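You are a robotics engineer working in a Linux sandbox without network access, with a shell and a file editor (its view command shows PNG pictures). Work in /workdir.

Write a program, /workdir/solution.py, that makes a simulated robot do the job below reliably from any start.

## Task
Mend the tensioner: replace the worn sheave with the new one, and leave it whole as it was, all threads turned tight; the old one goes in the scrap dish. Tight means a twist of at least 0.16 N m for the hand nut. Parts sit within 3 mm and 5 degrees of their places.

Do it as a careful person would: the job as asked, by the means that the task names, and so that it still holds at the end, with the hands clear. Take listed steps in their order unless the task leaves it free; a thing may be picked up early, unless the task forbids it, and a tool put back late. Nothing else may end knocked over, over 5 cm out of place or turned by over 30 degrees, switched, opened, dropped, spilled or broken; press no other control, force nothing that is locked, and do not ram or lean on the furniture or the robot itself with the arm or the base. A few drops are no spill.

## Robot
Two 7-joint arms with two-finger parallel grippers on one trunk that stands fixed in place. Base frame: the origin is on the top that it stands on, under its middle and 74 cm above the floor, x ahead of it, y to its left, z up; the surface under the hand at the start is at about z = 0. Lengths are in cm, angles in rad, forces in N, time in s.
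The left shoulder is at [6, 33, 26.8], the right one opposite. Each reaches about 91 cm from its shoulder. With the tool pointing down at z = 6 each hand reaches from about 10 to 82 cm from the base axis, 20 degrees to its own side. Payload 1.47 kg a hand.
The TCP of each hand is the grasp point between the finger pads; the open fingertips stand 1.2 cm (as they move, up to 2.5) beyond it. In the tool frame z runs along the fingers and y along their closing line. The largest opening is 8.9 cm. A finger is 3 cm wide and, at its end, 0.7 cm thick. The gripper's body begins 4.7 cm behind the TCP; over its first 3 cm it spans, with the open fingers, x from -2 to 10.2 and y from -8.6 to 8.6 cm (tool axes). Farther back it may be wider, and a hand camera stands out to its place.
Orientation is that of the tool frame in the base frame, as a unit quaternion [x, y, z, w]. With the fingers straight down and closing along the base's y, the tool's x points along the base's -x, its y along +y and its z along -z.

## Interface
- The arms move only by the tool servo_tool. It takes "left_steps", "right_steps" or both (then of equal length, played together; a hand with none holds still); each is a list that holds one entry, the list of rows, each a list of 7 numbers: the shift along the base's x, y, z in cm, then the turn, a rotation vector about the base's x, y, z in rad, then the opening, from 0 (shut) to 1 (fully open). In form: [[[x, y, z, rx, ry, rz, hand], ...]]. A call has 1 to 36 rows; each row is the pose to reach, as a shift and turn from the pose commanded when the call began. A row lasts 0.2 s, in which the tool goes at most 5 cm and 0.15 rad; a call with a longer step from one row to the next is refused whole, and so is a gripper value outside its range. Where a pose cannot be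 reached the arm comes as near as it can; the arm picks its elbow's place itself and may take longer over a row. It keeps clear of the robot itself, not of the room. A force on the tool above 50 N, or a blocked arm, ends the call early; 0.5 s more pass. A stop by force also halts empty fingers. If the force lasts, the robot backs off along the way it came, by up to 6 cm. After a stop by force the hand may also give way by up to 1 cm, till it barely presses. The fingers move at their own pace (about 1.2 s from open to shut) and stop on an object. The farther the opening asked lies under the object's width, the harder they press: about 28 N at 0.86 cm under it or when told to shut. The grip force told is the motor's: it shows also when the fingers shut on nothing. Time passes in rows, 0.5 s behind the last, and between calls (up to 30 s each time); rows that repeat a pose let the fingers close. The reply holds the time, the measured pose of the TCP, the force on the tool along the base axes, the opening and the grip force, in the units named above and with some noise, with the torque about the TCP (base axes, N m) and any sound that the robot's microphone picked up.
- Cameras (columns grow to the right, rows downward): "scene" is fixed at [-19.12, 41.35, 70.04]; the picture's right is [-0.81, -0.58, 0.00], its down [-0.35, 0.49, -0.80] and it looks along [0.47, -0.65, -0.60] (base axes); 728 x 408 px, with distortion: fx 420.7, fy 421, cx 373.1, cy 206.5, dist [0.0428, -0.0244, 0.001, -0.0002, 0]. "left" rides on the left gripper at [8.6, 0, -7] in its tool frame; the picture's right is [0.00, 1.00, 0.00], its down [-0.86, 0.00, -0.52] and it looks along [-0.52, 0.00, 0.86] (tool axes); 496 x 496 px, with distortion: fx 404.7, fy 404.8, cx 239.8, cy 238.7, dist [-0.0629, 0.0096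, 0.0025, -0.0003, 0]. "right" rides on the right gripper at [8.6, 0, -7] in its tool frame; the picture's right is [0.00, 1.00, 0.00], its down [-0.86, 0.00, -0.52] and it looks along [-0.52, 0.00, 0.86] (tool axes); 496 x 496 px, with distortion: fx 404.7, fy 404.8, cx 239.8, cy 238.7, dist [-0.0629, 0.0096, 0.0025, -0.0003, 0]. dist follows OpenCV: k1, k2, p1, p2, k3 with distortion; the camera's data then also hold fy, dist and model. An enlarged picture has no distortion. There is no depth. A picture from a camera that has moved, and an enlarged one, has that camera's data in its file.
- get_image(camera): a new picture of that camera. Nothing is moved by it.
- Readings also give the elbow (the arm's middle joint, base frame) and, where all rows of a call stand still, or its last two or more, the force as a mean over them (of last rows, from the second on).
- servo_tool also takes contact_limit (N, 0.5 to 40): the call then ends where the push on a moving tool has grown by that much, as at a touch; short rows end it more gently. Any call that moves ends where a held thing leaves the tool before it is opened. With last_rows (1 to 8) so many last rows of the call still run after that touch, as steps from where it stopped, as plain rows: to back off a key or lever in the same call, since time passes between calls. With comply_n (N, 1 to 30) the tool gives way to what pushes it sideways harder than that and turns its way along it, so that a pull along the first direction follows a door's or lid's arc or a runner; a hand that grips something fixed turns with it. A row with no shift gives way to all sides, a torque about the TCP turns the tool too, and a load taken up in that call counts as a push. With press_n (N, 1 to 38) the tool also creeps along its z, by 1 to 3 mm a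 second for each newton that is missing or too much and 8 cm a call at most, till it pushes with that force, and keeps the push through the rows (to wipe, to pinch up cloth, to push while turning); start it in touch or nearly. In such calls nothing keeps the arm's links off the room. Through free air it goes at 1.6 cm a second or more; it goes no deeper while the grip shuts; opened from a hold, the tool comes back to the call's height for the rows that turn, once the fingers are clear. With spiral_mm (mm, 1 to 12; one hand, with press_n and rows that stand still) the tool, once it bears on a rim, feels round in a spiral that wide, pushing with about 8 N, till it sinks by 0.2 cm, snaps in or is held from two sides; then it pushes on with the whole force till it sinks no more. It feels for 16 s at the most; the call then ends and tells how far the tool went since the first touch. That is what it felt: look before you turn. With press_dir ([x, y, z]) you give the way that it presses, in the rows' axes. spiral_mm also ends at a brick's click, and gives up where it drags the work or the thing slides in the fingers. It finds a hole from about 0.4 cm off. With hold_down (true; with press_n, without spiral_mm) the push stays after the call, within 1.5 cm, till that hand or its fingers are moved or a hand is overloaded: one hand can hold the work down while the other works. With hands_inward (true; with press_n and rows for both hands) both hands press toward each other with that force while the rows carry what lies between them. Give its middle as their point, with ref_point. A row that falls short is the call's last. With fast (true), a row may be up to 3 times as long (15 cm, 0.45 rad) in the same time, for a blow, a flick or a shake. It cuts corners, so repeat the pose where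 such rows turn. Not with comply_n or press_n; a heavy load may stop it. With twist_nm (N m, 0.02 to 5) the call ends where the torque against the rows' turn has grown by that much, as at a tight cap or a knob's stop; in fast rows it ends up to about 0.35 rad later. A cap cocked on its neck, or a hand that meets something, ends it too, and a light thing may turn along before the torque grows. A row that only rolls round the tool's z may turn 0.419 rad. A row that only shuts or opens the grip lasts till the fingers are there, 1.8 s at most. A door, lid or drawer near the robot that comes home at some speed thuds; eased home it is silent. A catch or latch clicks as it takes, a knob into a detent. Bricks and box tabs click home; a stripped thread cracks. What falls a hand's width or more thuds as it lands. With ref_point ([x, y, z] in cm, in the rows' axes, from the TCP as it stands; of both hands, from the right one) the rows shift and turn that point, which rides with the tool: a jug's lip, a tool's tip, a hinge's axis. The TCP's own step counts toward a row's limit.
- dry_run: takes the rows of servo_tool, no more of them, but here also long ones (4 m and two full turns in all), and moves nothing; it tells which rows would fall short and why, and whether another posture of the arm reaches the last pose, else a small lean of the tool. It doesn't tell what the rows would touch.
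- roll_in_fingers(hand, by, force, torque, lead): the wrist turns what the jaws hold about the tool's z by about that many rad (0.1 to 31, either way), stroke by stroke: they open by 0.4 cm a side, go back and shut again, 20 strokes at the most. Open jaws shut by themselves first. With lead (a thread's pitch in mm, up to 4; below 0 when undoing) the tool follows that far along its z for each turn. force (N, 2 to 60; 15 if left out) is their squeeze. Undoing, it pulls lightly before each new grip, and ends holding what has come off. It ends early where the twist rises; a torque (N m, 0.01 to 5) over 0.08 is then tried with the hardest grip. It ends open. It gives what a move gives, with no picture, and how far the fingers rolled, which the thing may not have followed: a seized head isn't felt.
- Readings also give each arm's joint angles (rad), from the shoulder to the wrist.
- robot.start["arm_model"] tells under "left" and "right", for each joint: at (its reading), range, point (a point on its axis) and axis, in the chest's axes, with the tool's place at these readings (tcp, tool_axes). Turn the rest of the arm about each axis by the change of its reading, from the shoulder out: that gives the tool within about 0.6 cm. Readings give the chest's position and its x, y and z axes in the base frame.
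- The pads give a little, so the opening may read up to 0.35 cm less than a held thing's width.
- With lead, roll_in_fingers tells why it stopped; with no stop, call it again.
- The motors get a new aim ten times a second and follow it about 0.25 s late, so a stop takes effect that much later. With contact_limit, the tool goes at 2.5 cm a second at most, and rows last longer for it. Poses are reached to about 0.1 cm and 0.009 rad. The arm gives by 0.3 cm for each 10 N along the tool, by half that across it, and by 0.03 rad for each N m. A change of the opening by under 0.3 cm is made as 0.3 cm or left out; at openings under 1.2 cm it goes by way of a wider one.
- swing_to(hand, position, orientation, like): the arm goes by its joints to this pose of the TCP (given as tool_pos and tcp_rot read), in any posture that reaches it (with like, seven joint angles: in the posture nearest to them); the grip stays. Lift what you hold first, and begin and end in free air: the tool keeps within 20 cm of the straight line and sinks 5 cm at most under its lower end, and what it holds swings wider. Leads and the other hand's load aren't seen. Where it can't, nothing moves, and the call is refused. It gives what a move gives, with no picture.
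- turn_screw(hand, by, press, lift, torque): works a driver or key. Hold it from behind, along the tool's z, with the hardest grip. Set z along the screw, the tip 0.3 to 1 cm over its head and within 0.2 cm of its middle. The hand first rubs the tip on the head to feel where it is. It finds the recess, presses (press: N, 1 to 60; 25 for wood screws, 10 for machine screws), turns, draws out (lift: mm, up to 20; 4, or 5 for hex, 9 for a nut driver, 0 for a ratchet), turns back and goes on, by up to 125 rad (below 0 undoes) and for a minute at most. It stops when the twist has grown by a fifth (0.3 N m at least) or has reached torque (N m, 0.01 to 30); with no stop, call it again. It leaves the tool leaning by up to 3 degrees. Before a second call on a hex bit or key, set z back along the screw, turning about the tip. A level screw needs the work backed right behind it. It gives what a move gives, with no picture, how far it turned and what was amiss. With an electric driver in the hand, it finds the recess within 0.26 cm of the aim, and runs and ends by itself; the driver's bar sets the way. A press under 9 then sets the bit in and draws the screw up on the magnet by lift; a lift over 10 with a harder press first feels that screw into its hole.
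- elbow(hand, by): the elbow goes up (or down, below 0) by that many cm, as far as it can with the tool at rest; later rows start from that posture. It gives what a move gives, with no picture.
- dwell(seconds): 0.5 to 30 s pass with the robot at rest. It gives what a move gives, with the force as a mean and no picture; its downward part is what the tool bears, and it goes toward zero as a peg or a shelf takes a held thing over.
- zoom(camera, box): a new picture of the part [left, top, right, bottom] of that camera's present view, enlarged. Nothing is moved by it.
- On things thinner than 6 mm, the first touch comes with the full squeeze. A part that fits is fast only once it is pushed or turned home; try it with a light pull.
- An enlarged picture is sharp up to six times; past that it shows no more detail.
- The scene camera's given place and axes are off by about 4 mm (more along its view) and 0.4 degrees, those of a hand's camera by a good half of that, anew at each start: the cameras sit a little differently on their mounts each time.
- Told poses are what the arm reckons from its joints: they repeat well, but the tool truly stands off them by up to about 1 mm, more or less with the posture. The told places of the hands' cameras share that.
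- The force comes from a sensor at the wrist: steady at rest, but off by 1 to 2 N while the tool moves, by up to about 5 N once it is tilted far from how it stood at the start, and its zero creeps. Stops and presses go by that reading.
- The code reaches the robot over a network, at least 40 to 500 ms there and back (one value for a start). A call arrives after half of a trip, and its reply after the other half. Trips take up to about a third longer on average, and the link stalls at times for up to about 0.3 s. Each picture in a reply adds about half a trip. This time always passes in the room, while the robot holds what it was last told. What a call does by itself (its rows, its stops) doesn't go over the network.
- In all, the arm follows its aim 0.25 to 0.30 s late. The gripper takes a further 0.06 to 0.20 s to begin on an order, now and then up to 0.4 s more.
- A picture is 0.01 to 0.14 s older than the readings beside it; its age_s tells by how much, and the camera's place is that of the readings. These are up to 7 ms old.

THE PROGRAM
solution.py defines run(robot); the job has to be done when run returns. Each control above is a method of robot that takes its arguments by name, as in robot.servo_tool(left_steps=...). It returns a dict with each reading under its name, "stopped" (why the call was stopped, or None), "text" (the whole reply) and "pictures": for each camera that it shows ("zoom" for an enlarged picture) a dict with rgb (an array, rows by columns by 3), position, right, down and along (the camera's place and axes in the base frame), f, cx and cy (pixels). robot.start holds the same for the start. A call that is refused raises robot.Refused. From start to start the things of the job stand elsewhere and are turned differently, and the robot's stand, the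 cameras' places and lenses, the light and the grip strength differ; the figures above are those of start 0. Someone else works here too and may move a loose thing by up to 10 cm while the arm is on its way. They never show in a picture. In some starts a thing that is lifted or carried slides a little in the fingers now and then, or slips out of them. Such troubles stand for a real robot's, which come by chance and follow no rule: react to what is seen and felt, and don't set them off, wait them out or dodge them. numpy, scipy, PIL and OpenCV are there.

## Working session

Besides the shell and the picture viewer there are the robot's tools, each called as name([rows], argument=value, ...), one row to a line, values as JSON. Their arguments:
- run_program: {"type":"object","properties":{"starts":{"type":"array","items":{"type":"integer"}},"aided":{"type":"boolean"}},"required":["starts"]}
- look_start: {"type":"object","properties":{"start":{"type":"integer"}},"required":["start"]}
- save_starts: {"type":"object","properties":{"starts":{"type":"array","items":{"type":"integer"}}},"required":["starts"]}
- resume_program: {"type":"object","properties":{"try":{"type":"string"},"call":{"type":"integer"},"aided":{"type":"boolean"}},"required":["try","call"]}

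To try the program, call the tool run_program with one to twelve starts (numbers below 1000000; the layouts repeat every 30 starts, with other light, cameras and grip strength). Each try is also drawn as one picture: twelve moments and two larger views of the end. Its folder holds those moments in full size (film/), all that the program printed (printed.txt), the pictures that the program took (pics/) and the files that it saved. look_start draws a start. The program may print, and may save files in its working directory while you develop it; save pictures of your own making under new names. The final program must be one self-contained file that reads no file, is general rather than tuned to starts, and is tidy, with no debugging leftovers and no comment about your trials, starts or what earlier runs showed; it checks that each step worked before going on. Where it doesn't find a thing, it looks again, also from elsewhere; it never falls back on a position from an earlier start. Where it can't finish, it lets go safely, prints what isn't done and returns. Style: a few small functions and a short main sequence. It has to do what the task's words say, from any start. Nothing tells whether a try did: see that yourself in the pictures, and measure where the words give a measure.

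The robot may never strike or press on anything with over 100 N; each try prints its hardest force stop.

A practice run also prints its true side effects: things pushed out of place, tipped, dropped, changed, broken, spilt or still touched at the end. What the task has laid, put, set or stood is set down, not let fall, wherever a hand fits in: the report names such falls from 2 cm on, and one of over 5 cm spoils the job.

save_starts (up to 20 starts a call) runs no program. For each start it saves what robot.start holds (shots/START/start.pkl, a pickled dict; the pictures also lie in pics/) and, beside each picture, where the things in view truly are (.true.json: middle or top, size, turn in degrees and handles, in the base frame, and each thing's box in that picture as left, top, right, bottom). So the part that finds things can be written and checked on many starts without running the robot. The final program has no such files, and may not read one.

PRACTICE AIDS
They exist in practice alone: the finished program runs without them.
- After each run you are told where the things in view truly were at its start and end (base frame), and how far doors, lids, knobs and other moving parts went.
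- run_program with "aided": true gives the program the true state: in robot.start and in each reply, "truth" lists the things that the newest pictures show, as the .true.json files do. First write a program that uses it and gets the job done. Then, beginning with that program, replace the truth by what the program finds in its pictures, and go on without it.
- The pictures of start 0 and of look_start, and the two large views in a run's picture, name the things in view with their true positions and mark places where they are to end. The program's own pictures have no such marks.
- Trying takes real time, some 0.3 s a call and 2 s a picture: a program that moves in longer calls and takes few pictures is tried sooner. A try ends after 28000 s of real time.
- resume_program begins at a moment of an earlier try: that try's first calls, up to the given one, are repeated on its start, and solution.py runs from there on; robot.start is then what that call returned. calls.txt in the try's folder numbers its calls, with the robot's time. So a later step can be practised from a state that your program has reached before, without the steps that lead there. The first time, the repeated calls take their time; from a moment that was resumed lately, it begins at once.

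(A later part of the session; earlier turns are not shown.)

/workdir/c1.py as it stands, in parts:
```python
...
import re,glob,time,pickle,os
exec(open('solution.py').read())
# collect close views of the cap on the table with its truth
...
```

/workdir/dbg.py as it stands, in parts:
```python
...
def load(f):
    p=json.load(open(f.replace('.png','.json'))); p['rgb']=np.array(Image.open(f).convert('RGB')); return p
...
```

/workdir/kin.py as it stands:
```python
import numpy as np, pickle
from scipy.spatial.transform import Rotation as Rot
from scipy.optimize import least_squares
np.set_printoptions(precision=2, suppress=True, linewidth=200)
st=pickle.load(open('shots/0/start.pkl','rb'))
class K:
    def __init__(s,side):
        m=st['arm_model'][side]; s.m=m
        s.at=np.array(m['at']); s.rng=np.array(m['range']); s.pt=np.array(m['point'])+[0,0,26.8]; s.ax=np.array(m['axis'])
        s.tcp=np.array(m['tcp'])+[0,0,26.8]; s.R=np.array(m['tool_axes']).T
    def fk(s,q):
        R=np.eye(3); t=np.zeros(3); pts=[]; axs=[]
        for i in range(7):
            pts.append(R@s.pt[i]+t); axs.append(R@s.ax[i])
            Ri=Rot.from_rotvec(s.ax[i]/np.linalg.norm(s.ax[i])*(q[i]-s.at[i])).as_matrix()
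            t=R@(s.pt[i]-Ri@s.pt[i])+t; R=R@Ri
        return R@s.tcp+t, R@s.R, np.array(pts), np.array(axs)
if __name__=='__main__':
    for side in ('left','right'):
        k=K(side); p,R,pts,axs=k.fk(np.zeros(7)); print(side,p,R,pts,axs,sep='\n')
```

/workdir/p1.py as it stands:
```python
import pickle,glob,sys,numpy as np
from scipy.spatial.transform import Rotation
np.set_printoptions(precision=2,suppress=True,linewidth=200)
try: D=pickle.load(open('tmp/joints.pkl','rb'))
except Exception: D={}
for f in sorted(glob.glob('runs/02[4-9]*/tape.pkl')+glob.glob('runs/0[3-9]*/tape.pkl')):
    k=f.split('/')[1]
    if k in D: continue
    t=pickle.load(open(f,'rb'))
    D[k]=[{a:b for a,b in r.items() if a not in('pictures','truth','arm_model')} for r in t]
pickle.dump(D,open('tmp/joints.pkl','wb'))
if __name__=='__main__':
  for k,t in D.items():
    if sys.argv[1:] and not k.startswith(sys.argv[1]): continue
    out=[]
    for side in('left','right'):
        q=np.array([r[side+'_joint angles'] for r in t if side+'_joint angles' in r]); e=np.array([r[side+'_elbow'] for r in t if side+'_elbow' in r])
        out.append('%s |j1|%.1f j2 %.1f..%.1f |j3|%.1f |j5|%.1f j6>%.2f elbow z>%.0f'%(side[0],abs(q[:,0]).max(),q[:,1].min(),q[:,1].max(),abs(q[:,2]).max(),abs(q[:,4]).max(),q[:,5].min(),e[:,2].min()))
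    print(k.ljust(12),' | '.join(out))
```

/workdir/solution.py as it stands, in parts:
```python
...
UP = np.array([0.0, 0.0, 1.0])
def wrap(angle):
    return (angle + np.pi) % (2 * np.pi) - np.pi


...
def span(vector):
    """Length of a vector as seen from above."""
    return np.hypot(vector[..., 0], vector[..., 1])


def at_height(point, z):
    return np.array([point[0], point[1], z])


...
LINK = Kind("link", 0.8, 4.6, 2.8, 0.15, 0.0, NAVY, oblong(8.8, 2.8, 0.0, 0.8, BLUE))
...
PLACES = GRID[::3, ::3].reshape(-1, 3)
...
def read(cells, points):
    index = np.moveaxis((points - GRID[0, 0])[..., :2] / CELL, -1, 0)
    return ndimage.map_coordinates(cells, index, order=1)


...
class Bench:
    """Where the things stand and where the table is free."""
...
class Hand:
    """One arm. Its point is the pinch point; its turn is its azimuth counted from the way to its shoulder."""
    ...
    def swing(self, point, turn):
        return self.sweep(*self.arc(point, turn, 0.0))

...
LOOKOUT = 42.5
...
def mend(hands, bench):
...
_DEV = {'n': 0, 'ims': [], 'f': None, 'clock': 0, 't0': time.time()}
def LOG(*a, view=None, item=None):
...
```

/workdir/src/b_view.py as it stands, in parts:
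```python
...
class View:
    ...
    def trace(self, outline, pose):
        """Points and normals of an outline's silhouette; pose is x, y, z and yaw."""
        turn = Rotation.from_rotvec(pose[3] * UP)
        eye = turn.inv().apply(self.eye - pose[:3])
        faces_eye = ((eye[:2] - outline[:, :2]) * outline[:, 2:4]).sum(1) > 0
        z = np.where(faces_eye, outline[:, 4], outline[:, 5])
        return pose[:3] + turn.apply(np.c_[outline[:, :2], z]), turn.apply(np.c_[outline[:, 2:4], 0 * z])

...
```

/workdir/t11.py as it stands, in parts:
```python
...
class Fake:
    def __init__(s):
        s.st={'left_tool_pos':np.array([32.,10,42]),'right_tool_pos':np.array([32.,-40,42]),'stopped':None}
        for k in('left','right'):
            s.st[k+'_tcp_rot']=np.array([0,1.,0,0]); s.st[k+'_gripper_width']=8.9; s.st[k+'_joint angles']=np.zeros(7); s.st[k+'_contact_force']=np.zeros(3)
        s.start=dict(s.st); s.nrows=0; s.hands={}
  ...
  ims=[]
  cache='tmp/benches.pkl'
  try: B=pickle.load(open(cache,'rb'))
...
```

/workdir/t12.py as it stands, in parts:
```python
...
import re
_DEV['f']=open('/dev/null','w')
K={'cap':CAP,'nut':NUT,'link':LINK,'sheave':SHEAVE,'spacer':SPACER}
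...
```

View /workdir/runs/028_start63/film.png

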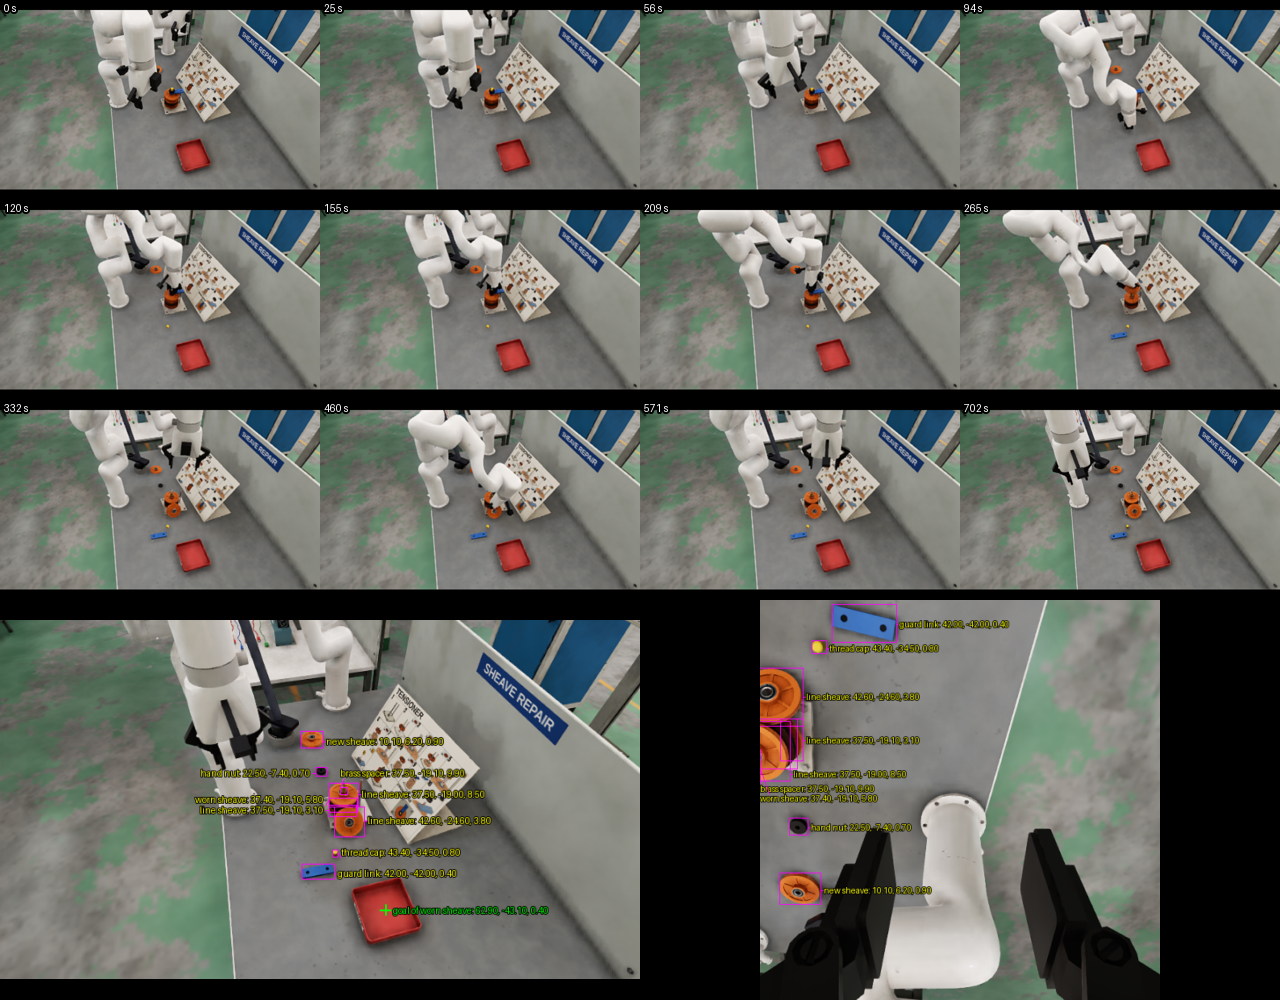

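```bash
cd /workdir && cat > p2.py <<'EOF'
from p1 import *
from kin import K
Ks={s:K(s) for s in('left','right')}
def info(side,q):
    p,R,pts,axs=Ks[side].fk(q); S,E,W=pts[0],pts[3],pts[4]
    u=(W-S)/np.linalg.norm(W-S); e=(E-S)-u*((E-S)@u); up=np.array([0,0,1.])-u*u[2]; up/=np.linalg.norm(up)
    sw=np.arctan2(np.cross(up,e)@u,up@e)
    z=R[:,2]; tilt=np.arccos(-z[2]); az=np.arctan2(R[1,1],R[0,1])-np.pi/2
    pin=p+R[:,2]*2.5; inw=np.arctan2(*(S-pin)[1::-1]); turn=(az-inw+np.pi)%(2*np.pi)-np.pi
    return pin,tilt,turn,sw,np.linalg.norm(W-S),np.hypot(*(pin-S)[:2])
if __name__=='__main__':
    k,side=sys.argv[1:3]; last=None
    for n,r in enumerate(D[k]):
        if side+'_joint angles' not in r: continue
        q=np.array(r[side+'_joint angles'])
        if last is not None and abs(q-last)[:6].max()<0.25: continue
        last=q; pin,tilt,turn,sw,st,reach=info(side,q)
        if int(sys.argv[3])<=n<=int(sys.argv[4]): print(n,pin.round(),'reach %.0f tilt %.2f turn %5.2f swivel %5.2f stretch %.0f'%(reach,tilt,turn,sw,st),q)
EOF
python3 p2.py 028_start80 left 100 230; python3 p2.py 028_start72 right 100 400; python3 kin.py | head -12
```

```text
104 [23. -5. 15.] reach 42 tilt 0.00 turn  2.75 swivel  0.10 stretch 37 [ 0.39 -0.14  0.74  2.33  0.12  0.92  2.66]
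106 [37. 18.  4.] reach 35 tilt 0.00 turn  0.14 swivel  0.02 stretch 28 [ 0.17 -0.07  0.28  2.68  0.04  0.53  0.1 ]
111 [26. -5. 19.] reach 43 tilt 0.01 turn  1.07 swivel  0.12 stretch 40 [ 0.34 -0.15  0.72  2.22  0.13  1.04  0.97]
118 [44. 27.  4.] reach 38 tilt 0.01 turn  0.13 swivel -0.01 stretch 31 [-0.06  0.02  0.21  2.57 -0.    0.54  0.13]
123 [23. -6. 19.] reach 43 tilt 0.62 turn  0.13 swivel  0.31 stretch 24 [ 0.73 -0.56  0.55  2.8   0.5   0.24 -0.17]
126 [23. -6. 12.] reach 43 tilt 0.62 turn  0.13 swivel  0.14 stretch 22 [ 0.77 -0.27  0.57  2.87  0.54 -0.11 -0.21]
128 [24. -6. 18.] reach 43 tilt 0.62 turn  0.13 swivel  0.28 stretch 23 [ 0.75 -0.51  0.54  2.82  0.51  0.18 -0.19]
129 [45. 40.  5.] reach 40 tilt 0.62 turn  0.92 swivel  0.74 stretch 26 [-1.43 -0.75  1.73  2.73  0.56  0.23  0.94]
134 [24. -6. 19.] reach 43 tilt 0.62 turn  0.13 swivel  0.50 stretch 25 [ 0.49 -0.64  0.81  2.77  0.88  0.34 -0.45]
135 [23. -6. 13.] reach 43 tilt 0.62 turn  0.13 swivel  0.22 stretch 24 [ 0.62 -0.3   0.81  2.8   1.04 -0.04 -0.59]
137 [23. -6. 10.] reach 43 tilt 0.62 turn  0.13 swivel  0.05 stretch 24 [ 1.   -0.13  0.45  2.81  1.   -0.24 -0.6 ]
139 [23. -6. 17.] reach 43 tilt 0.62 turn  0.13 swivel  0.47 stretch 25 [ 0.47 -0.58  0.88  2.77  0.99  0.26 -0.53]
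140 [38.  8.  4.] reach 41 tilt 0.62 turn -0.65 swivel  0.00 stretch 28 [ 0.46 -0.01  0.12  2.68  1.59  0.4  -2.24]
145 [23. -6. 19.] reach 43 tilt 0.62 turn  0.13 swivel  0.58 stretch 26 [ 0.41 -0.69  0.89  2.74  0.99  0.4  -0.53]
146 [23. -6. 12.] reach 43 tilt 0.62 turn  0.13 swivel  0.22 stretch 25 [ 0.52 -0.27  0.94  2.76  1.28 -0.06 -0.82]
148 [23. -6. 10.] reach 43 tilt 0.62 turn  0.13 swivel  0.02 stretch 23 [ 1.19 -0.09  0.24  2.83  0.92 -0.28 -0.54]
150 [24. -6. 18.] reach 43 tilt 0.62 turn  0.13 swivel -0.01 stretch 37 [ 1.4  -0.17 -0.05  2.34  2.63 -0.42 -2.4 ]
151 [38. 49.  5.] reach 35 tilt 0.62 turn  0.91 swivel  0.06 stretch 32 [ 0.37  0.3  -0.21  2.51  2.05 -0.64 -0.6 ]
156 [34.  2. 22.] reach 41 tilt 0.62 turn  0.29 swivel  0.04 stretch 39 [ 0.92 -0.21  0.18  2.28  2.63 -0.59 -2.23]
157 [24. -6. 20.] reach 43 tilt 0.62 turn  0.13 swivel  0.02 stretch 38 [ 1.21 -0.18  0.09  2.3   2.8  -0.44 -2.6 ]
158 [23. -6. 10.] reach 43 tilt 0.62 turn  0.13 swivel  0.28 stretch 28 [ 0.11 -0.28  1.35  2.65  1.83 -0.01 -1.33]
160 [23. -6.  8.] reach 43 tilt 0.62 turn  0.13 swivel  0.45 stretch 29 [-0.16 -0.45  1.6   2.63  2.02  0.15 -1.43]
162 [24. -6. 17.] reach 43 tilt 0.62 turn  0.13 swivel  0.57 stretch 25 [ 0.35 -0.66  0.98  2.75  1.13  0.35 -0.63]
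163 [45. 16.  4.] reach 42 tilt 0.63 turn  0.13 swivel  0.02 stretch 21 [ 0.76  0.13 -0.19  2.9   0.3  -0.51 -0.01]
168 [23. -6. 19.] reach 43 tilt 0.63 turn  0.14 swivel -0.04 stretch 37 [ 1.55 -0.2  -0.18  2.33  2.59 -0.46 -2.36]
169 [23. -6.  9.] reach 43 tilt 0.61 turn  0.13 swivel  0.02 stretch 23 [ 1.2  -0.09  0.24  2.82  0.93 -0.27 -0.55]
171 [24. -6.  7.] reach 43 tilt 0.61 turn  0.13 swivel -0.00 stretch 22 [ 1.23  0.02  0.13  2.87  0.54 -0.38 -0.23]
173 [23. -6. 17.] reach 43 tilt 0.61 turn  0.13 swivel -0.01 stretch 37 [ 1.42 -0.16 -0.07  2.35  2.62 -0.41 -2.39]
175 [52. 19.  5.] reach 48 tilt 0.62 turn  0.14 swivel  0.33 stretch 36 [ 1.47  0.4  -0.96  2.38  2.27  0.07 -1.78]
180 [30. 49. 43.] reach 29 tilt 0.00 turn  0.01 swivel  0.69 stretch 48 [ 1.64  0.67 -2.65  1.87  0.31  1.86 -0.4 ]
198 [25.  7. 19.] reach 32 tilt 0.62 turn -1.17 swivel  0.69 stretch 30 [ 2.65  0.81 -2.35  2.61  1.06  1.62 -2.28]
199 [25.  7.  5.] reach 32 tilt 0.62 turn -1.17 swivel  0.45 stretch 26 [ 2.43  0.47 -1.87  2.74  1.29  1.15 -2.54]
201 [25.  7.  2.] reach 32 tilt 0.62 turn -1.16 swivel  0.33 stretch 26 [ 2.21  0.33 -1.59  2.73  1.34  0.99 -2.61]
203 [24. -6. 19.] reach 43 tilt 0.62 turn  0.13 swivel  1.50 stretch 27 [ 3.02  1.48 -1.98  2.7   1.59  1.21 -0.8 ]
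207 [24. -6. 11.] reach 43 tilt 0.62 turn  0.13 swivel  1.49 stretch 25 [ 3.04  1.49 -1.69  2.76  1.89  1.1  -0.86]
211 [45. 16. 30.] reach 42 tilt 0.62 turn  0.39 swivel  1.46 stretch 33 [ 2.32  1.35 -2.24  2.48  1.1   1.19 -0.35]
212 [45. 17.  4.] reach 42 tilt 0.62 turn  0.39 swivel  1.25 stretch 27 [ 2.31  1.26 -1.39  2.69  1.95  0.66 -0.58]
216 [23. -6. 18.] reach 43 tilt 0.63 turn  0.13 swivel  1.41 stretch 27 [ 3.06  1.4  -1.95  2.71  1.59  1.11 -0.8 ]
220 [23. -6. 10.] reach 43 tilt 0.61 turn  0.13 swivel  1.40 stretch 26 [ 3.05  1.4  -1.66  2.75  1.89  1.01 -0.88]
224 [44. 28. 19.] reach 38 tilt 0.62 turn  0.79 swivel  1.42 stretch 28 [ 2.26  1.4  -1.95  2.68  1.    0.98  0.26]
225 [30. 49. 43.] reach 29 tilt 0.01 turn  0.00 swivel  0.49 stretch 48 [ 1.87  0.61 -2.76  1.88  0.23  1.83 -0.29]
100 [ 23. -25.  14.] reach 19 tilt 0.01 turn -2.58 swivel  1.23 stretch 20 [ 1.29 -1.43 -0.71  2.93 -0.7   1.59 -2.99]
102 [25.  3.  4.] reach 41 tilt 0.00 turn -1.01 swivel -0.05 stretch 33 [ 1.63  0.1  -0.53  2.48  0.09  0.58  0.94]
108 [ 26. -25.  18.] reach 21 tilt 0.01 turn -0.35 swivel  1.12 stretch 25 [ 1.29 -1.28 -0.65  2.78 -0.63  1.57  1.04]
115 [30.  3.  3.] reach 43 tilt 0.01 turn -1.71 swivel  0.35 stretch 37 [ 3.01 -0.39 -2.04  2.35 -0.58  0.69  2.13]
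117 [30.  3.  0.] reach 43 tilt 0.00 turn -1.70 swivel  0.53 stretch 37 [ 2.98 -0.6  -2.02  2.33 -0.86  0.73  2.31]
120 [ 23. -26.  19.] reach 19 tilt 0.62 turn -1.65 swivel  0.56 stretch 27 [ 1.72 -0.86 -0.53  2.7  -0.65  1.84  2.76]
126 [44. -4.  5.] reach 48 tilt 0.62 turn -1.69 swivel -0.41 stretch 45 [ 1.65  0.58 -0.8   2.02 -0.21  0.94  2.06]
129 [54.  0.  5.] reach 59 tilt 0.62 turn -1.69 swivel -0.52 stretch 55 [ 1.33  0.88 -0.69  1.5  -0.08  1.1   1.92]
134 [ 23. -26.  19.] reach 19 tilt 0.62 turn -1.64 swivel  0.51 stretch 27 [ 1.66 -0.84 -0.48  2.7  -0.63  1.81  2.71]
137 [ 23. -26.  10.] reach 19 tilt 0.62 turn -1.65 swivel  0.42 stretch 22 [ 1.65 -0.68 -0.63  2.87 -0.73  1.49  2.8 ]
139 [ 23. -26.  17.] reach 19 tilt 0.62 turn -1.65 swivel  0.49 stretch 26 [ 1.66 -0.81 -0.52  2.75 -0.65  1.74  2.74]
140 [40.  4.  4.] reach 51 tilt 0.62 turn -0.89 swivel -0.27 stretch 37 [ 1.75  0.38 -0.79  2.34 -0.92  0.35  1.93]
145 [ 23. -26.  19.] reach 19 tilt 0.63 turn -1.65 swivel  0.37 stretch 27 [ 1.52 -0.79 -0.37  2.71 -0.58  1.75  2.65]
146 [ 23. -26.  12.] reach 19 tilt 0.62 turn -1.65 swivel  0.35 stretch 22 [ 1.52 -0.67 -0.49  2.85 -0.67  1.5   2.72]
151 [20. -8.  5.] reach 28 tilt 0.61 turn -2.49 swivel -0.05 stretch 36 [ 1.64  0.14 -0.36  2.39 -0.22  1.19  2.83]
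156 [ 23. -26.  19.] reach 19 tilt 0.61 turn -1.65 swivel  0.40 stretch 27 [ 1.55 -0.81 -0.4   2.71 -0.59  1.75  2.66]
157 [ 23. -26.  10.] reach 19 tilt 0.62 turn -1.65 swivel  0.34 stretch 22 [ 1.55 -0.63 -0.54  2.88 -0.7   1.44  2.75]
161 [ 23. -26.  17.] reach 19 tilt 0.62 turn -1.65 swivel  0.40 stretch 25 [ 1.55 -0.78 -0.43  2.76 -0.62  1.69  2.68]
162 [  2. -58.   4.] reach 26 tilt 0.62 turn -1.66 swivel  0.69 stretch 27 [ 0.14 -0.69 -1.43  2.69 -1.11  1.47  2.98]
167 [ 23. -26.  19.] reach 19 tilt 0.62 turn -1.65 swivel -0.02 stretch 26 [ 1.04 -0.74  0.02  2.74 -0.43  1.59  2.41]
168 [ 23. -26.   9.] reach 19 tilt 0.62 turn -1.65 swivel  0.01 stretch 20 [ 1.02 -0.54 -0.01  2.92 -0.49  1.23  2.55]
172 [ 23. -26.  18.] reach 19 tilt 0.62 turn -1.64 swivel  0.00 stretch 24 [ 1.05 -0.73 -0.    2.79 -0.44  1.53  2.43]
174 [ 23. -61.   7.] reach 33 tilt 0.62 turn -1.17 swivel  0.22 stretch 26 [ 0.23 -0.28 -0.88  2.74 -1.12  0.97  2.42]
176 [ 23. -61.   2.] reach 33 tilt 0.62 turn -1.17 swivel  0.02 stretch 26 [ 0.25 -0.02 -0.93  2.74 -1.12  0.72  2.48]
179 [ 23. -61.  17.] reach 33 tilt 0.62 turn -1.16 swivel  0.44 stretch 29 [ 0.17 -0.62 -0.66  2.64 -0.99  1.38  2.21]
181 [ 38. -12.  30.] reach 38 tilt 0.62 turn -0.98 swivel  0.01 stretch 35 [ 0.97 -0.53 -0.02  2.4  -0.67  1.22  1.58]
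182 [ 38. -12.   5.] reach 38 tilt 0.61 turn -0.98 swivel  0.00 stretch 28 [ 0.82 -0.04 -0.01  2.68 -1.19  0.62  2.25]
185 [35. -9. 43.] reach 37 tilt 0.01 turn  0.00 swivel  0.29 stretch 52 [ 1.4  -0.34 -0.52  1.68 -0.17  1.74  0.17]
188 [34. -9. 43.] reach 37 tilt 0.00 turn  2.70 swivel  0.72 stretch 53 [ 1.99 -0.54 -0.84  1.66 -0.4   1.84 -2.29]
192 [35. -9. 42.] reach 37 tilt 0.00 turn  1.16 swivel  0.40 stretch 52 [ 1.6  -0.38 -0.65  1.67 -0.23  1.77 -0.93]
196 [34. -9. 43.] reach 37 tilt 0.00 turn -0.39 swivel  0.25 stretch 52 [ 1.32 -0.32 -0.47  1.67 -0.14  1.75  0.53]
202 [34. -9. 42.] reach 37 tilt 0.00 turn -2.71 swivel  0.11 stretch 52 [ 0.98 -0.28 -0.22  1.68 -0.06  1.74  2.77]
204 [35. -9. 42.] reach 37 tilt 0.00 turn  0.00 swivel  0.28 stretch 52 [ 1.38 -0.33 -0.52  1.68 -0.16  1.75  0.16]
205 [43. -9. 30.] reach 45 tilt 0.90 turn -1.38 swivel -0.00 stretch 45 [ 0.97 -0.03  0.07  2.01 -0.85  1.52  2.05]
206 [44. -9. 12.] reach 45 tilt 0.90 turn -1.38 swivel  0.02 stretch 41 [ 0.94  0.22  0.07  2.2  -0.95  1.23  2.39]
219 [ 35. -11.  30.] reach 36 tilt 0.62 turn -1.77 swivel -0.01 stretch 45 [ 0.98 -0.18  0.04  2.03 -0.51  1.65  2.21]
220 [ 35. -12.   5.] reach 36 tilt 0.62 turn -1.77 swivel  0.01 stretch 36 [ 0.92  0.17  0.04  2.37 -0.63  1.04  2.54]
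224 [ 23. -26.  19.] reach 19 tilt 0.62 turn -1.65 swivel -0.03 stretch 25 [ 1.01 -0.74  0.04  2.76 -0.42  1.56  2.4 ]
228 [ 23. -26.  10.] reach 19 tilt 0.62 turn -1.65 swivel -0.01 stretch 21 [ 0.99 -0.57  0.02  2.91 -0.47  1.27  2.52]
232 [  2. -58.  19.] reach 25 tilt 0.62 turn -1.76 swivel  0.70 stretch 33 [-0.16 -0.75 -0.88  2.49 -0.79  1.83  2.81]
233 [  2. -58.   4.] reach 25 tilt 0.62 turn -1.76 swivel  0.36 stretch 28 [ 0.08 -0.36 -1.39  2.68 -0.89  1.22  2.88]
235 [  2. -58.   1.] reach 25 tilt 0.62 turn -1.76 swivel  0.23 stretch 27 [ 0.44 -0.23 -1.78  2.69 -0.87  1.05  2.88]
237 [ 23. -26.  18.] reach 18 tilt 0.62 turn -1.65 swivel  0.09 stretch 25 [ 1.17 -0.73 -0.1   2.77 -0.48  1.58  2.49]
241 [ 23. -26.  10.] reach 19 tilt 0.62 turn -1.65 swivel  0.09 stretch 21 [ 1.15 -0.55 -0.15  2.91 -0.55  1.28  2.61]
245 [19. -7. 19.] reach 29 tilt 0.63 turn  1.57 swivel  1.73 stretch 32 [ 2.21 -1.64 -1.16  2.52 -0.73  1.53 -1.  ]
246 [19. -7.  5.] reach 29 tilt 0.62 turn  1.56 swivel  1.70 stretch 29 [ 2.09 -1.7  -1.61  2.64 -1.11  1.39 -1.12]
250 [ 23. -26.  19.] reach 19 tilt 0.62 turn -1.65 swivel -0.51 stretch 25 [ 0.47 -0.85  0.51  2.77 -0.17  1.45  2.08]
254 [ 23. -26.  11.] reach 19 tilt 0.62 turn -1.65 swivel -0.40 stretch 20 [ 0.46 -0.68  0.6   2.92 -0.16  1.17  2.23]
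258 [40.  5. 19.] reach 51 tilt 0.62 turn -0.78 swivel -0.06 stretch 37 [ 0.46 -0.1   0.54  2.33 -0.77  0.67  1.51]
259 [40.  5.  4.] reach 51 tilt 0.62 turn -0.78 swivel  0.14 stretch 38 [ 0.49  0.3   0.48  2.32 -1.42  0.6   2.12]
263 [ 23. -26.  18.] reach 18 tilt 0.62 turn -1.65 swivel -0.36 stretch 24 [ 0.63 -0.79  0.38  2.8  -0.25  1.45  2.2 ]
267 [ 23. -26.  10.] reach 19 tilt 0.62 turn -1.66 swivel -0.28 stretch 20 [ 0.61 -0.62  0.44  2.92 -0.26  1.19  2.34]
270 [55.  0. 30.] reach 59 tilt 0.62 turn -1.79 swivel  0.28 stretch 63 [ 0.68  0.72  0.39  0.86 -0.8   1.92  2.05]
271 [54.  1.  5.] reach 59 tilt 0.62 turn -1.78 swivel  0.27 stretch 57 [ 0.58  0.84  0.37  1.37 -0.83  1.41  2.38]
275 [ 27. -24.  19.] reach 23 tilt 0.62 turn -1.67 swivel -0.29 stretch 28 [ 0.51 -0.62  0.41  2.67 -0.31  1.37  2.18]
283 [30.  3. 20.] reach 43 tilt 0.01 turn -1.69 swivel -0.04 stretch 41 [ 0.65 -0.12  0.33  2.17  0.04  1.09  1.66]
284 [30.  3.  3.] reach 43 tilt 0.01 turn -1.70 swivel  0.06 stretch 36 [ 0.65  0.18  0.32  2.38 -0.09  0.58  1.76]
288 [ 26. -25.  17.] reach 21 tilt 0.00 turn -0.38 swivel  0.12 stretch 22 [ 0.49 -0.98 -0.09  2.87 -0.08  1.25  0.46]
295 [22.  7. 18.] reach 44 tilt 0.01 turn -1.80 swivel -0.07 stretch 41 [ 0.55 -0.1   0.62  2.19  0.07  1.04  1.75]
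296 [23.  8.  3.] reach 44 tilt 0.01 turn -1.80 swivel  0.12 stretch 36 [ 0.58  0.22  0.59  2.36 -0.2   0.6   1.95]
300 [ 23. -25.  17.] reach 19 tilt 0.00 turn -1.70 swivel -0.21 stretch 21 [ 0.3  -1.13  0.12  2.91  0.11  1.35  1.59]
309 [ 23. -25.  14.] reach 19 tilt 0.00 turn  2.31 swivel  1.17 stretch 20 [ 1.27 -1.4  -0.7   2.93 -0.68  1.56 -1.61]
311 [ 23. -25.  14.] reach 19 tilt 0.01 turn -2.31 swivel -0.41 stretch 19 [ 0.16 -1.14  0.27  2.98  0.26  1.29  2.06]
313 [ 23. -25.  14.] reach 19 tilt 0.00 turn  2.33 swivel  1.18 stretch 20 [ 1.26 -1.41 -0.7   2.94 -0.69  1.56 -1.63]
315 [ 23. -25.  14.] reach 19 tilt 0.00 turn -2.32 swivel -0.42 stretch 19 [ 0.15 -1.14  0.28  2.98  0.27  1.29  2.06]
317 [ 23. -25.  14.] reach 19 tilt 0.00 turn  2.32 swivel  1.16 stretch 20 [ 1.26 -1.39 -0.69  2.93 -0.68  1.55 -1.63]
319 [ 23. -25.  14.] reach 19 tilt 0.01 turn -2.31 swivel -0.41 stretch 18 [ 0.15 -1.14  0.27  2.99  0.27  1.28  2.06]
321 [ 23. -25.  14.] reach 19 tilt 0.00 turn  2.32 swivel  1.16 stretch 20 [ 1.25 -1.4  -0.7   2.94 -0.69  1.55 -1.63]
323 [ 23. -25.  14.] reach 19 tilt 0.01 turn -2.32 swivel -0.42 stretch 18 [ 0.14 -1.14  0.28  2.99  0.28  1.28  2.06]
325 [ 23. -25.  14.] reach 19 tilt 0.00 turn  2.32 swivel  1.15 stretch 20 [ 1.24 -1.39 -0.69  2.94 -0.68  1.54 -1.65]
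327 [ 23. -25.  14.] reach 19 tilt 0.01 turn -2.31 swivel -0.43 stretch 18 [ 0.14 -1.14  0.29  2.99  0.28  1.28  2.05]
329 [ 23. -25.  14.] reach 19 tilt 0.00 turn  2.31 swivel  1.13 stretch 20 [ 1.23 -1.38 -0.69  2.95 -0.68  1.53 -1.65]
331 [ 23. -25.  14.] reach 19 tilt 0.01 turn -2.31 swivel -0.44 stretch 18 [ 0.13 -1.14  0.3   2.99  0.29  1.28  2.04]
333 [ 23. -25.  14.] reach 19 tilt 0.00 turn  2.32 swivel  1.10 stretch 20 [ 1.22 -1.37 -0.68  2.95 -0.67  1.52 -1.66]
335 [ 23. -25.  14.] reach 19 tilt 0.01 turn -2.10 swivel -0.37 stretch 18 [ 0.17 -1.13  0.26  3.    0.26  1.27  1.85]
343 [30. -4. 22.] reach 37 tilt 0.01 turn -1.80 swivel -0.29 stretch 37 [ 0.17 -0.41  0.62  2.33  0.25  1.17  1.58]
344 [30. -5.  3.] reach 37 tilt 0.00 turn -1.80 swivel  0.01 stretch 30 [ 0.1   0.01  0.77  2.6  -0.01  0.54  1.8 ]
348 [ 23. -25.  17.] reach 19 tilt 0.01 turn -1.70 swivel -0.44 stretch 21 [ 0.14 -1.16  0.26  2.91  0.24  1.38  1.45]
361 [ 33. -44.  42.] reach 29 tilt 0.00 turn -0.00 swivel  0.45 stretch 48 [ 0.21 -0.59 -0.36  1.88 -0.2   1.82  0.26]
left
[ -4.09  32.99 115.04]
[[-1. -0. -0.]
 [ 0. -1. -0.]
 [-0. -0.  1.]]
[[  6.    33.    26.8 ]
 [  6.    33.    26.8 ]
 [  6.    33.    56.11]
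 [ 11.25  33.    56.11]
 [  3.5   33.    90.36]
 [  3.5   33.    90.36]
 [ -4.09  33.   100.06]]
```

```bash
cd /workdir && cat > ik.py <<'EOF'
import numpy as np, pickle
from scipy.spatial.transform import Rotation as Rot
st=pickle.load(open('shots/0/start.pkl','rb'))
def rod(a,t):
    x,y,z=a; c,s=np.cos(t),np.sin(t); C=1-c
    return np.array([[c+x*x*C,x*y*C-z*s,x*z*C+y*s],[y*x*C+z*s,c+y*y*C,y*z*C-x*s],[z*x*C-y*s,z*y*C+x*s,c+z*z*C]])
def logm(R):
    v=np.array([R[2,1]-R[1,2],R[0,2]-R[2,0],R[1,0]-R[0,1]])/2; s=np.linalg.norm(v)
    return v if s<1e-9 else v/s*np.arctan2(s,(np.trace(R)-1)/2)
class Arm:
    def __init__(s,side):
        m=st['arm_model'][side]
        s.at=np.array(m['at']); s.rng=np.array(m['range']); s.pt=np.array(m['point'])+[0,0,26.8]; s.ax=np.array(m['axis']); s.ax/=np.linalg.norm(s.ax,axis=1,keepdims=True)
        s.tcp=np.array(m['tcp'])+[0,0,26.8]; s.R=Rot.from_matrix(np.array(m['tool_axes']).T).as_matrix()
    def fk(s,q):
        R=np.eye(3); t=np.zeros(3); pts=np.empty((7,3)); axs=np.empty((7,3))
        for i in range(7):
            pts[i]=R@s.pt[i]+t; axs[i]=R@s.ax[i]; Ri=rod(s.ax[i],q[i]-s.at[i]); t=R@(s.pt[i]-Ri@s.pt[i])+t; R=R@Ri
        return R@s.tcp+t,R@s.R,pts,axs
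    def step(s,q,p,R,w=np.ones(7),lam=0.01,its=3):
        for _ in range(its):
            p0,R0,pts,axs=s.fk(q); e=np.r_[(p-p0)/100,0.3*logm(R@R0.T)]
            J=np.vstack([np.cross(axs,(p0-pts)/100).T,0.3*axs.T]); ww=w.copy()
            for k in range(3):
                Jw=J*ww; dq=ww*(Jw.T@np.linalg.solve(Jw@Jw.T+lam**2*np.eye(6),e))
                bad=((q+dq<s.rng[:,0])|(q+dq>s.rng[:,1]))&(ww>0)
                if not bad.any(): break
                ww[bad]=0
            q=np.clip(q+dq*min(1,0.3/(abs(dq).max()+1e-9)),*s.rng.T)
        return q
    def play(s,q,rows,sub=2,trace=None,**k):
        p0,R0,*_=s.fk(q); prev=np.zeros(6)
        for r in np.array(rows)[:,:6]:
            for f in np.arange(1,sub+1)/sub:
                x=prev+(r-prev)*f
                if abs(x[3:]-prev[3:]).max()>1: x=r
                q=s.step(q,p0+x[:3],Rot.from_rotvec(x[3:]).as_matrix()@R0,**k)
            prev=r
            if trace is not None: trace.append(q)
        return q
ARMS={k:Arm(k) for k in('left','right')}
EOF
cat > p3.py <<'EOF'
from p1 import *
from ik import *
cases=[]
for k in ('028_start80','028_start72','028_start60','028_start78'):
    t=D[k]; last=t[0]
    for n,r in enumerate(t[1:],1):
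        if 'left_joint angles' not in r: continue
        if r['_name']=='servo_tool' and not r['stopped'] and 'reach' not in r['text']:
            side='left' if 'left_steps' in r['_args'] else 'right'
            q0,q1=np.array(last[side+'_joint angles']),np.array(r[side+'_joint angles'])
            if abs(q1-q0)[:6].max()>0.3: cases.append((k,n,side,q0,q1,r['_args'][side+'_steps'][0]))
        last=r
print(len(cases))
import time
for name,kw in (('plain',{}),('lam.03',dict(lam=0.03)),('its1',dict(its=2,sub=1))):
    t=time.time(); E=np.array([abs(ARMS[s].play(q0,rows,**kw)-q1).max() for k,n,s,q0,q1,rows in cases])
    print(name,np.percentile(E,[25,50,75,90,95]),round(time.time()-t))
for (k,n,s,q0,q1,rows),e in zip(cases,E):
    if e>0.5: print(k,n,q0,'->',q1,'model',ARMS[s].play(q0,rows))
EOF
python3 p3.py
```

```text
262
plain [0.01 0.01 0.02 0.05 0.07] 4
lam.03 [0.01 0.01 0.02 0.05 0.12] 4
its1 [0.01 0.02 0.03 0.05 0.1 ] 1
028_start80 150 [ 1.19 -0.09  0.24  2.83  0.92 -0.28 -0.54] -> [ 1.4  -0.17 -0.05  2.34  2.63 -0.42 -2.4 ] model [ 1.4  -0.17 -0.05  2.34  2.65 -0.42 -2.41]
028_start80 180 [ 1.47  0.41 -0.97  2.38  2.26  0.08 -1.76] -> [ 1.64  0.67 -2.65  1.87  0.31  1.86 -0.4 ] model [ 0.2  -0.13 -0.68  1.54  3.05 -1.66 -3.03]
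028_start78 220 [ 1.01 -0.59  0.1   2.87 -0.31  0.27  0.5 ] -> [ 0.5   0.12  0.87  2.91  0.7  -0.55 -0.28] model [-0.53 -0.29  1.66  2.96 -0.21 -0.45  0.56]
```

```bash
cd /workdir && cat > sim.py <<'EOF'
# kinematic dry run of the whole job with an IK model of the arms and a stubbed camera
import sys,types,pickle,copy,io
import ik
from ik import ARMS,logm
exec(open('solution.py').read())
SHUT={0.4:1.6,2.2:3.4,1.6:2.8,1.0:2.2,2.5:3.4}
class Refused(Exception): pass
class Sim:
    Refused=Refused
    def __init__(s,seed=0):
        rng=np.random.default_rng(seed)
        s.q={k:np.array(ik.st['arm_model'][k]['at']) for k in ARMS}; s.w={k:8.9 for k in ARMS}; s.start=s.reply(); s.tr=[]; s.short=0; s.swings=0; s.hands={}; s.rows=0
    def reply(s,stopped=None):
        r={'stopped':stopped,'heard':'snap'}
        for k,a in ARMS.items():
            p,R,*_=a.fk(s.q[k]); r.update({k+'_tool_pos':p,k+'_tcp_rot':Rotation.from_matrix(R).as_quat(),k+'_gripper_width':s.w[k],k+'_joint angles':s.q[k].copy(),k+'_contact_force':np.zeros(3),k+'_wrist_torque':np.zeros(3)})
        return r
    def servo_tool(s,contact_limit=None,**k):
        side='left' if 'left_steps' in k else 'right'; rows=np.array(k[side+'_steps'][0]); a=ARMS[side]; stopped=None
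        if np.linalg.norm(np.diff(np.vstack([np.zeros(7),rows])[:,:3],axis=0),axis=1).max()>5: raise Refused('long row')
        o=round(rows[-1,6]*8.9,2); s.w[side]=SHUT.get(o,o); s.rows+=len(rows)
        if contact_limit in(3,6) and rows[-1,2]<-0.8 and len(rows)<36: rows[:,2]=np.maximum(rows[:,2],rows[-1,2]+0.7); stopped='force'
        q=s.q[side]; p0,R0,*_=a.fk(q)
        if contact_limit and len(rows)>6: rows=rows[np.unique(np.r_[np.arange(3,len(rows),4),len(rows)-1])]
        for r in rows:
            p,R=p0+r[:3],Rotation.from_rotvec(r[3:6]).as_matrix()@R0
            q=a.step(q,p,R,its=4); p1,R1,pts,_=a.fk(q)
            if np.linalg.norm(p1-p)>0.3: q=a.step(q,p,R,its=12); p1,R1,pts,_=a.fk(q)
            s.tr.append((side,q,pts,p1,R1,s.hands[side].load if s.hands else None))
            if np.linalg.norm(p1-p)>0.5 or np.linalg.norm(logm(R@R1.T))>0.03: s.short+=1; LOG('SHORT',side,q,p); break
        s.q[side]=q
        return s.reply(stopped)
    def swing_to(s,hand,position,orientation,like):
        q=np.array(like); s.swings+=1
        q=ARMS[hand].step(q,np.array(position),Rotation.from_quat(orientation).as_matrix(),its=40); LOG('SWING',hand,s.q[hand],q); s.q[hand]=q
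        return s.reply()
    def roll_in_fingers(s,hand,by,**k):
        s.w[hand]=3.4 if by<0 else 4.2
        return s.reply('torque')
class FakeView:
    excess=np.zeros(3); axes=np.eye(3); rgb=np.ones((4,4,3),np.float32); shown=np.ones((4,4),bool)
    def measure(s,kind,place,yaw,reach): s.z=place[2]; return np.r_[place,wrap(yaw)*(kind is LINK)]
    def round_about(s,image,place,radius):
        return np.ones((48,2)) if image.shape[2]==2 else np.full((48,3),0.9 if abs(place[2]-5.8)<.1 else 1.6)
Hand.look=lambda s,box=None: FakeView()
lie_of_cap=lambda view,place:(place,UP)
B=pickle.load(open('tmp/benches.pkl','rb'))
def job(n,seed=0,verbose=False):
    _DEV['f']=sys.stdout if verbose else open('/dev/null','w')
    b=Bench.__new__(Bench); b.__dict__.update(copy.deepcopy(B[n])); R=Sim(seed); rng=np.random.default_rng(seed)
    if seed:
        ok=PLACES[(read(b.room,PLACES)>6)&(span(PLACES-b.spare)<12)]; b.spare=ok[rng.integers(len(ok))]; b.axle=b.axle+np.r_[rng.normal(0,.3,2),0]
    hands=[Hand(R,'left'),Hand(R,'right')]; hands[0].other,hands[1].other=hands[::-1]; R.hands={h.side:h for h in hands}
    for h in hands: h.swing(at_height(h.point,LOOKOUT),0.0)
    out=io.StringIO(); so=sys.stdout; res='ok'
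    if not verbose: sys.stdout=out
    try: mend(hands,b)
    except (Stuck,Retry,Refused) as e: res='FAIL '+str(e)
    sys.stdout=so
    Q=np.array([t[1] for t in R.tr]); P=np.array([t[2] for t in R.tr])
    fore=P[:,3][:,None]+np.linspace(0,1,5)[:,None]*(P[:,4]-P[:,3])[:,None]
    tall=np.maximum(read(b.to_tall,fore),fore[...,2]-27); tall[span(fore-P[:,:1])<22]=99
    pole=np.hypot(fore[...,0]-2,fore[...,1])
    low=np.array([t[3][2] for t in R.tr if t[5] is not None])
    flipped=np.mean(abs(Q[:,4])>2.0)
    return dict(n=n,res=res,worker=max(hands,key=lambda h:abs(h.usual_turn)).side[0],turn=round(sum(h.usual_turn for h in hands),2),retry=out.getvalue().count('Trying'),short=R.short,swings=R.swings,j1=abs(Q[:,0]).max(),j3=abs(Q[:,2]).max(),j5=abs(Q[:,4]).max(),j6=Q[:,5].min(),j7=abs(Q[:,6]).max(),flip=flipped,elbow=P[:,3,2].min(),tall=tall.min(),pole=pole.min(),high=int((low>23).sum()),rows=R.rows)
def show(r): print(' '.join(f'{k} {v:.2f}' if isinstance(v,float) and k not in('elbow','tall','pole') else f'{k} {v:.0f}' if isinstance(v,float) else f'{v}' if k in('n','res','worker') else f'{k} {v}' for k,v in r.items()),flush=True)
if __name__=='__main__':
    a=sys.argv[1:]
    if a and a[0]=='v': show(job(int(a[1]),int(a[2]) if a[2:] else 0,True))
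    else:
        from multiprocessing import Pool
        with Pool(2) as p:
            for r in p.starmap(job,[(n,int(a[0]) if a else 0) for n in B if not a[1:] or str(n) in a[1:]]): show(r)
EOF
export OMP_NUM_THREADS=1 OPENBLAS_NUM_THREADS=1; time python3 sim.py
```

```text
0 FAIL the sheave can't be brought to its place l turn 0.41 retry 10 short 20 swings 0 j1 1.22 j3 1.14 j5 3.05 j6 -0.57 j7 3.00 flip 0.10 elbow 49 tall 13 pole 12 high 29 rows 1260
1 FAIL the spacer can't be brought to its place l turn 0.45 retry 10 short 22 swings 0 j1 3.05 j3 2.36 j5 2.87 j6 -1.12 j7 2.45 flip 0.05 elbow 50 tall 12 pole 11 high 11 rows 1023
2 ok r turn -1.54 retry 0 short 0 swings 0 j1 2.85 j3 1.98 j5 1.27 j6 0.35 j7 2.49 flip 0.00 elbow 30 tall 3 pole 5 high 59 rows 2436
3 ok r turn 1.03 retry 0 short 0 swings 0 j1 1.61 j3 1.73 j5 1.56 j6 0.43 j7 2.62 flip 0.00 elbow 47 tall 12 pole 12 high 0 rows 2210
5 FAIL the sheave can't be brought to its place l turn -0.44 retry 10 short 20 swings 0 j1 1.08 j3 1.80 j5 2.46 j6 -1.27 j7 3.05 flip 0.05 elbow 23 tall 1 pole 20 high 0 rows 1753
6 ok r turn -2.04 retry 0 short 0 swings 0 j1 2.78 j3 2.23 j5 1.81 j6 -0.08 j7 2.45 flip 0.00 elbow 20 tall 0 pole 1 high 34 rows 2581
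7 ok r turn -1.49 retry 0 short 0 swings 0 j1 3.05 j3 3.04 j5 2.10 j6 0.02 j7 2.93 flip 0.00 elbow 12 tall 0 pole 8 high 30 rows 2377
8 ok r turn -1.48 retry 0 short 0 swings 0 j1 2.98 j3 3.05 j5 1.27 j6 0.11 j7 2.85 flip 0.00 elbow 13 tall 0 pole 5 high 77 rows 2361
9 FAIL the sheave can't be brought to its place l turn -0.46 retry 10 short 20 swings 0 j1 3.05 j3 1.86 j5 2.83 j6 -1.65 j7 3.05 flip 0.04 elbow 19 tall 0 pole 22 high 0 rows 1830
10 ok r turn -1.51 retry 0 short 0 swings 0 j1 2.76 j3 2.37 j5 1.90 j6 -0.08 j7 2.69 flip 0.00 elbow 34 tall 6 pole 5 high 30 rows 2399
11 FAIL the sheave can't be brought to its place l turn 0.16 retry 12 short 23 swings 0 j1 3.05 j3 3.05 j5 3.01 j6 -1.66 j7 3.05 flip 0.18 elbow 15 tall 0 pole 4 high 33 rows 1658
12 ok r turn -1.73 retry 0 short 0 swings 0 j1 2.88 j3 2.26 j5 1.22 j6 0.11 j7 2.45 flip 0.00 elbow 29 tall 1 pole 3 high 0 rows 2328
13 ok l turn 0.50 retry 0 short 0 swings 0 j1 3.04 j3 2.57 j5 2.07 j6 -0.46 j7 2.55 flip 0.01 elbow 17 tall 0 pole 12 high 23 rows 2516
14 FAIL the cap can't be brought to its place l turn 0.10 retry 10 short 20 swings 0 j1 3.05 j3 2.19 j5 2.70 j6 -0.66 j7 3.04 flip 0.03 elbow 27 tall 2 pole 13 high 29 rows 2641
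15 ok l turn -0.42 retry 0 short 0 swings 0 j1 1.76 j3 1.29 j5 2.16 j6 -0.24 j7 2.51 flip 0.01 elbow 43 tall 14 pole 15 high 0 rows 2119
16 FAIL the sheave can't be brought to its place l turn 0.43 retry 11 short 16 swings 0 j1 3.05 j3 2.39 j5 2.87 j6 -1.64 j7 2.89 flip 0.08 elbow 47 tall 13 pole 9 high 48 rows 1465
17 FAIL long row l turn 0.46 retry 0 short 1 swings 0 j1 1.87 j3 2.60 j5 3.01 j6 -1.62 j7 3.05 flip 0.11 elbow 20 tall 6 pole 5 high 11 rows 1018
18 FAIL the sheave can't be brought to its place r turn -1.66 retry 10 short 11 swings 0 j1 2.68 j3 2.23 j5 2.88 j6 -1.62 j7 2.83 flip 0.05 elbow 14 tall 0 pole 3 high 38 rows 1526
19 ok l turn -0.43 retry 0 short 0 swings 0 j1 1.63 j3 1.52 j5 2.11 j6 -0.40 j7 2.46 flip 0.01 elbow 44 tall 14 pole 18 high 0 rows 2152
20 FAIL the sheave can't be brought to its place l turn 0.09 retry 10 short 11 swings 0 j1 1.87 j3 2.12 j5 3.05 j6 -1.65 j7 3.03 flip 0.24 elbow 48 tall 10 pole 8 high 22 rows 1350
21 FAIL the sheave can't be brought to its place l turn 0.13 retry 11 short 13 swings 0 j1 2.92 j3 2.65 j5 3.05 j6 -1.65 j7 3.03 flip 0.11 elbow 15 tall 0 pole 8 high 23 rows 2072
22 FAIL the sheave can't be brought to its place l turn -0.41 retry 12 short 24 swings 0 j1 1.08 j3 2.26 j5 2.39 j6 -1.65 j7 3.05 flip 0.04 elbow 15 tall 0 pole 20 high 0 rows 1915
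23 ok l turn 0.07 retry 1 short 3 swings 0 j1 2.02 j3 2.68 j5 2.45 j6 0.38 j7 2.77 flip 0.03 elbow 13 tall 0 pole 14 high 64 rows 2620
24 ok l turn 0.04 retry 0 short 0 swings 0 j1 3.05 j3 2.58 j5 1.57 j6 -0.57 j7 2.45 flip 0.00 elbow 33 tall 5 pole 8 high 81 rows 2545
25 FAIL the sheave can't be brought to its place l turn -0.42 retry 10 short 20 swings 0 j1 3.05 j3 2.36 j5 3.03 j6 -1.39 j7 3.05 flip 0.11 elbow 19 tall 0 pole 20 high 0 rows 1769
26 FAIL the sheave can't be brought to its place l turn 0.45 retry 12 short 15 swings 0 j1 2.06 j3 1.91 j5 3.05 j6 -1.66 j7 3.05 flip 0.06 elbow 17 tall 1 pole 2 high 8 rows 1428
27 FAIL the spacer can't be brought to its place l turn 0.43 retry 11 short 24 swings 0 j1 3.05 j3 1.94 j5 2.23 j6 -1.66 j7 2.45 flip 0.02 elbow 32 tall 8 pole 10 high 0 rows 1110
28 ok r turn -2.04 retry 0 short 0 swings 0 j1 2.79 j3 2.88 j5 2.33 j6 0.68 j7 3.04 flip 0.01 elbow 14 tall 0 pole 2 high 0 rows 2503
29 ok r turn -1.66 retry 0 short 0 swings 0 j1 2.87 j3 2.18 j5 1.37 j6 0.11 j7 2.45 flip 0.00 elbow 25 tall 0 pole 4 high 20 rows 2377
real	0m41.560s
user	1m19.509s
sys	0m2.079s
```

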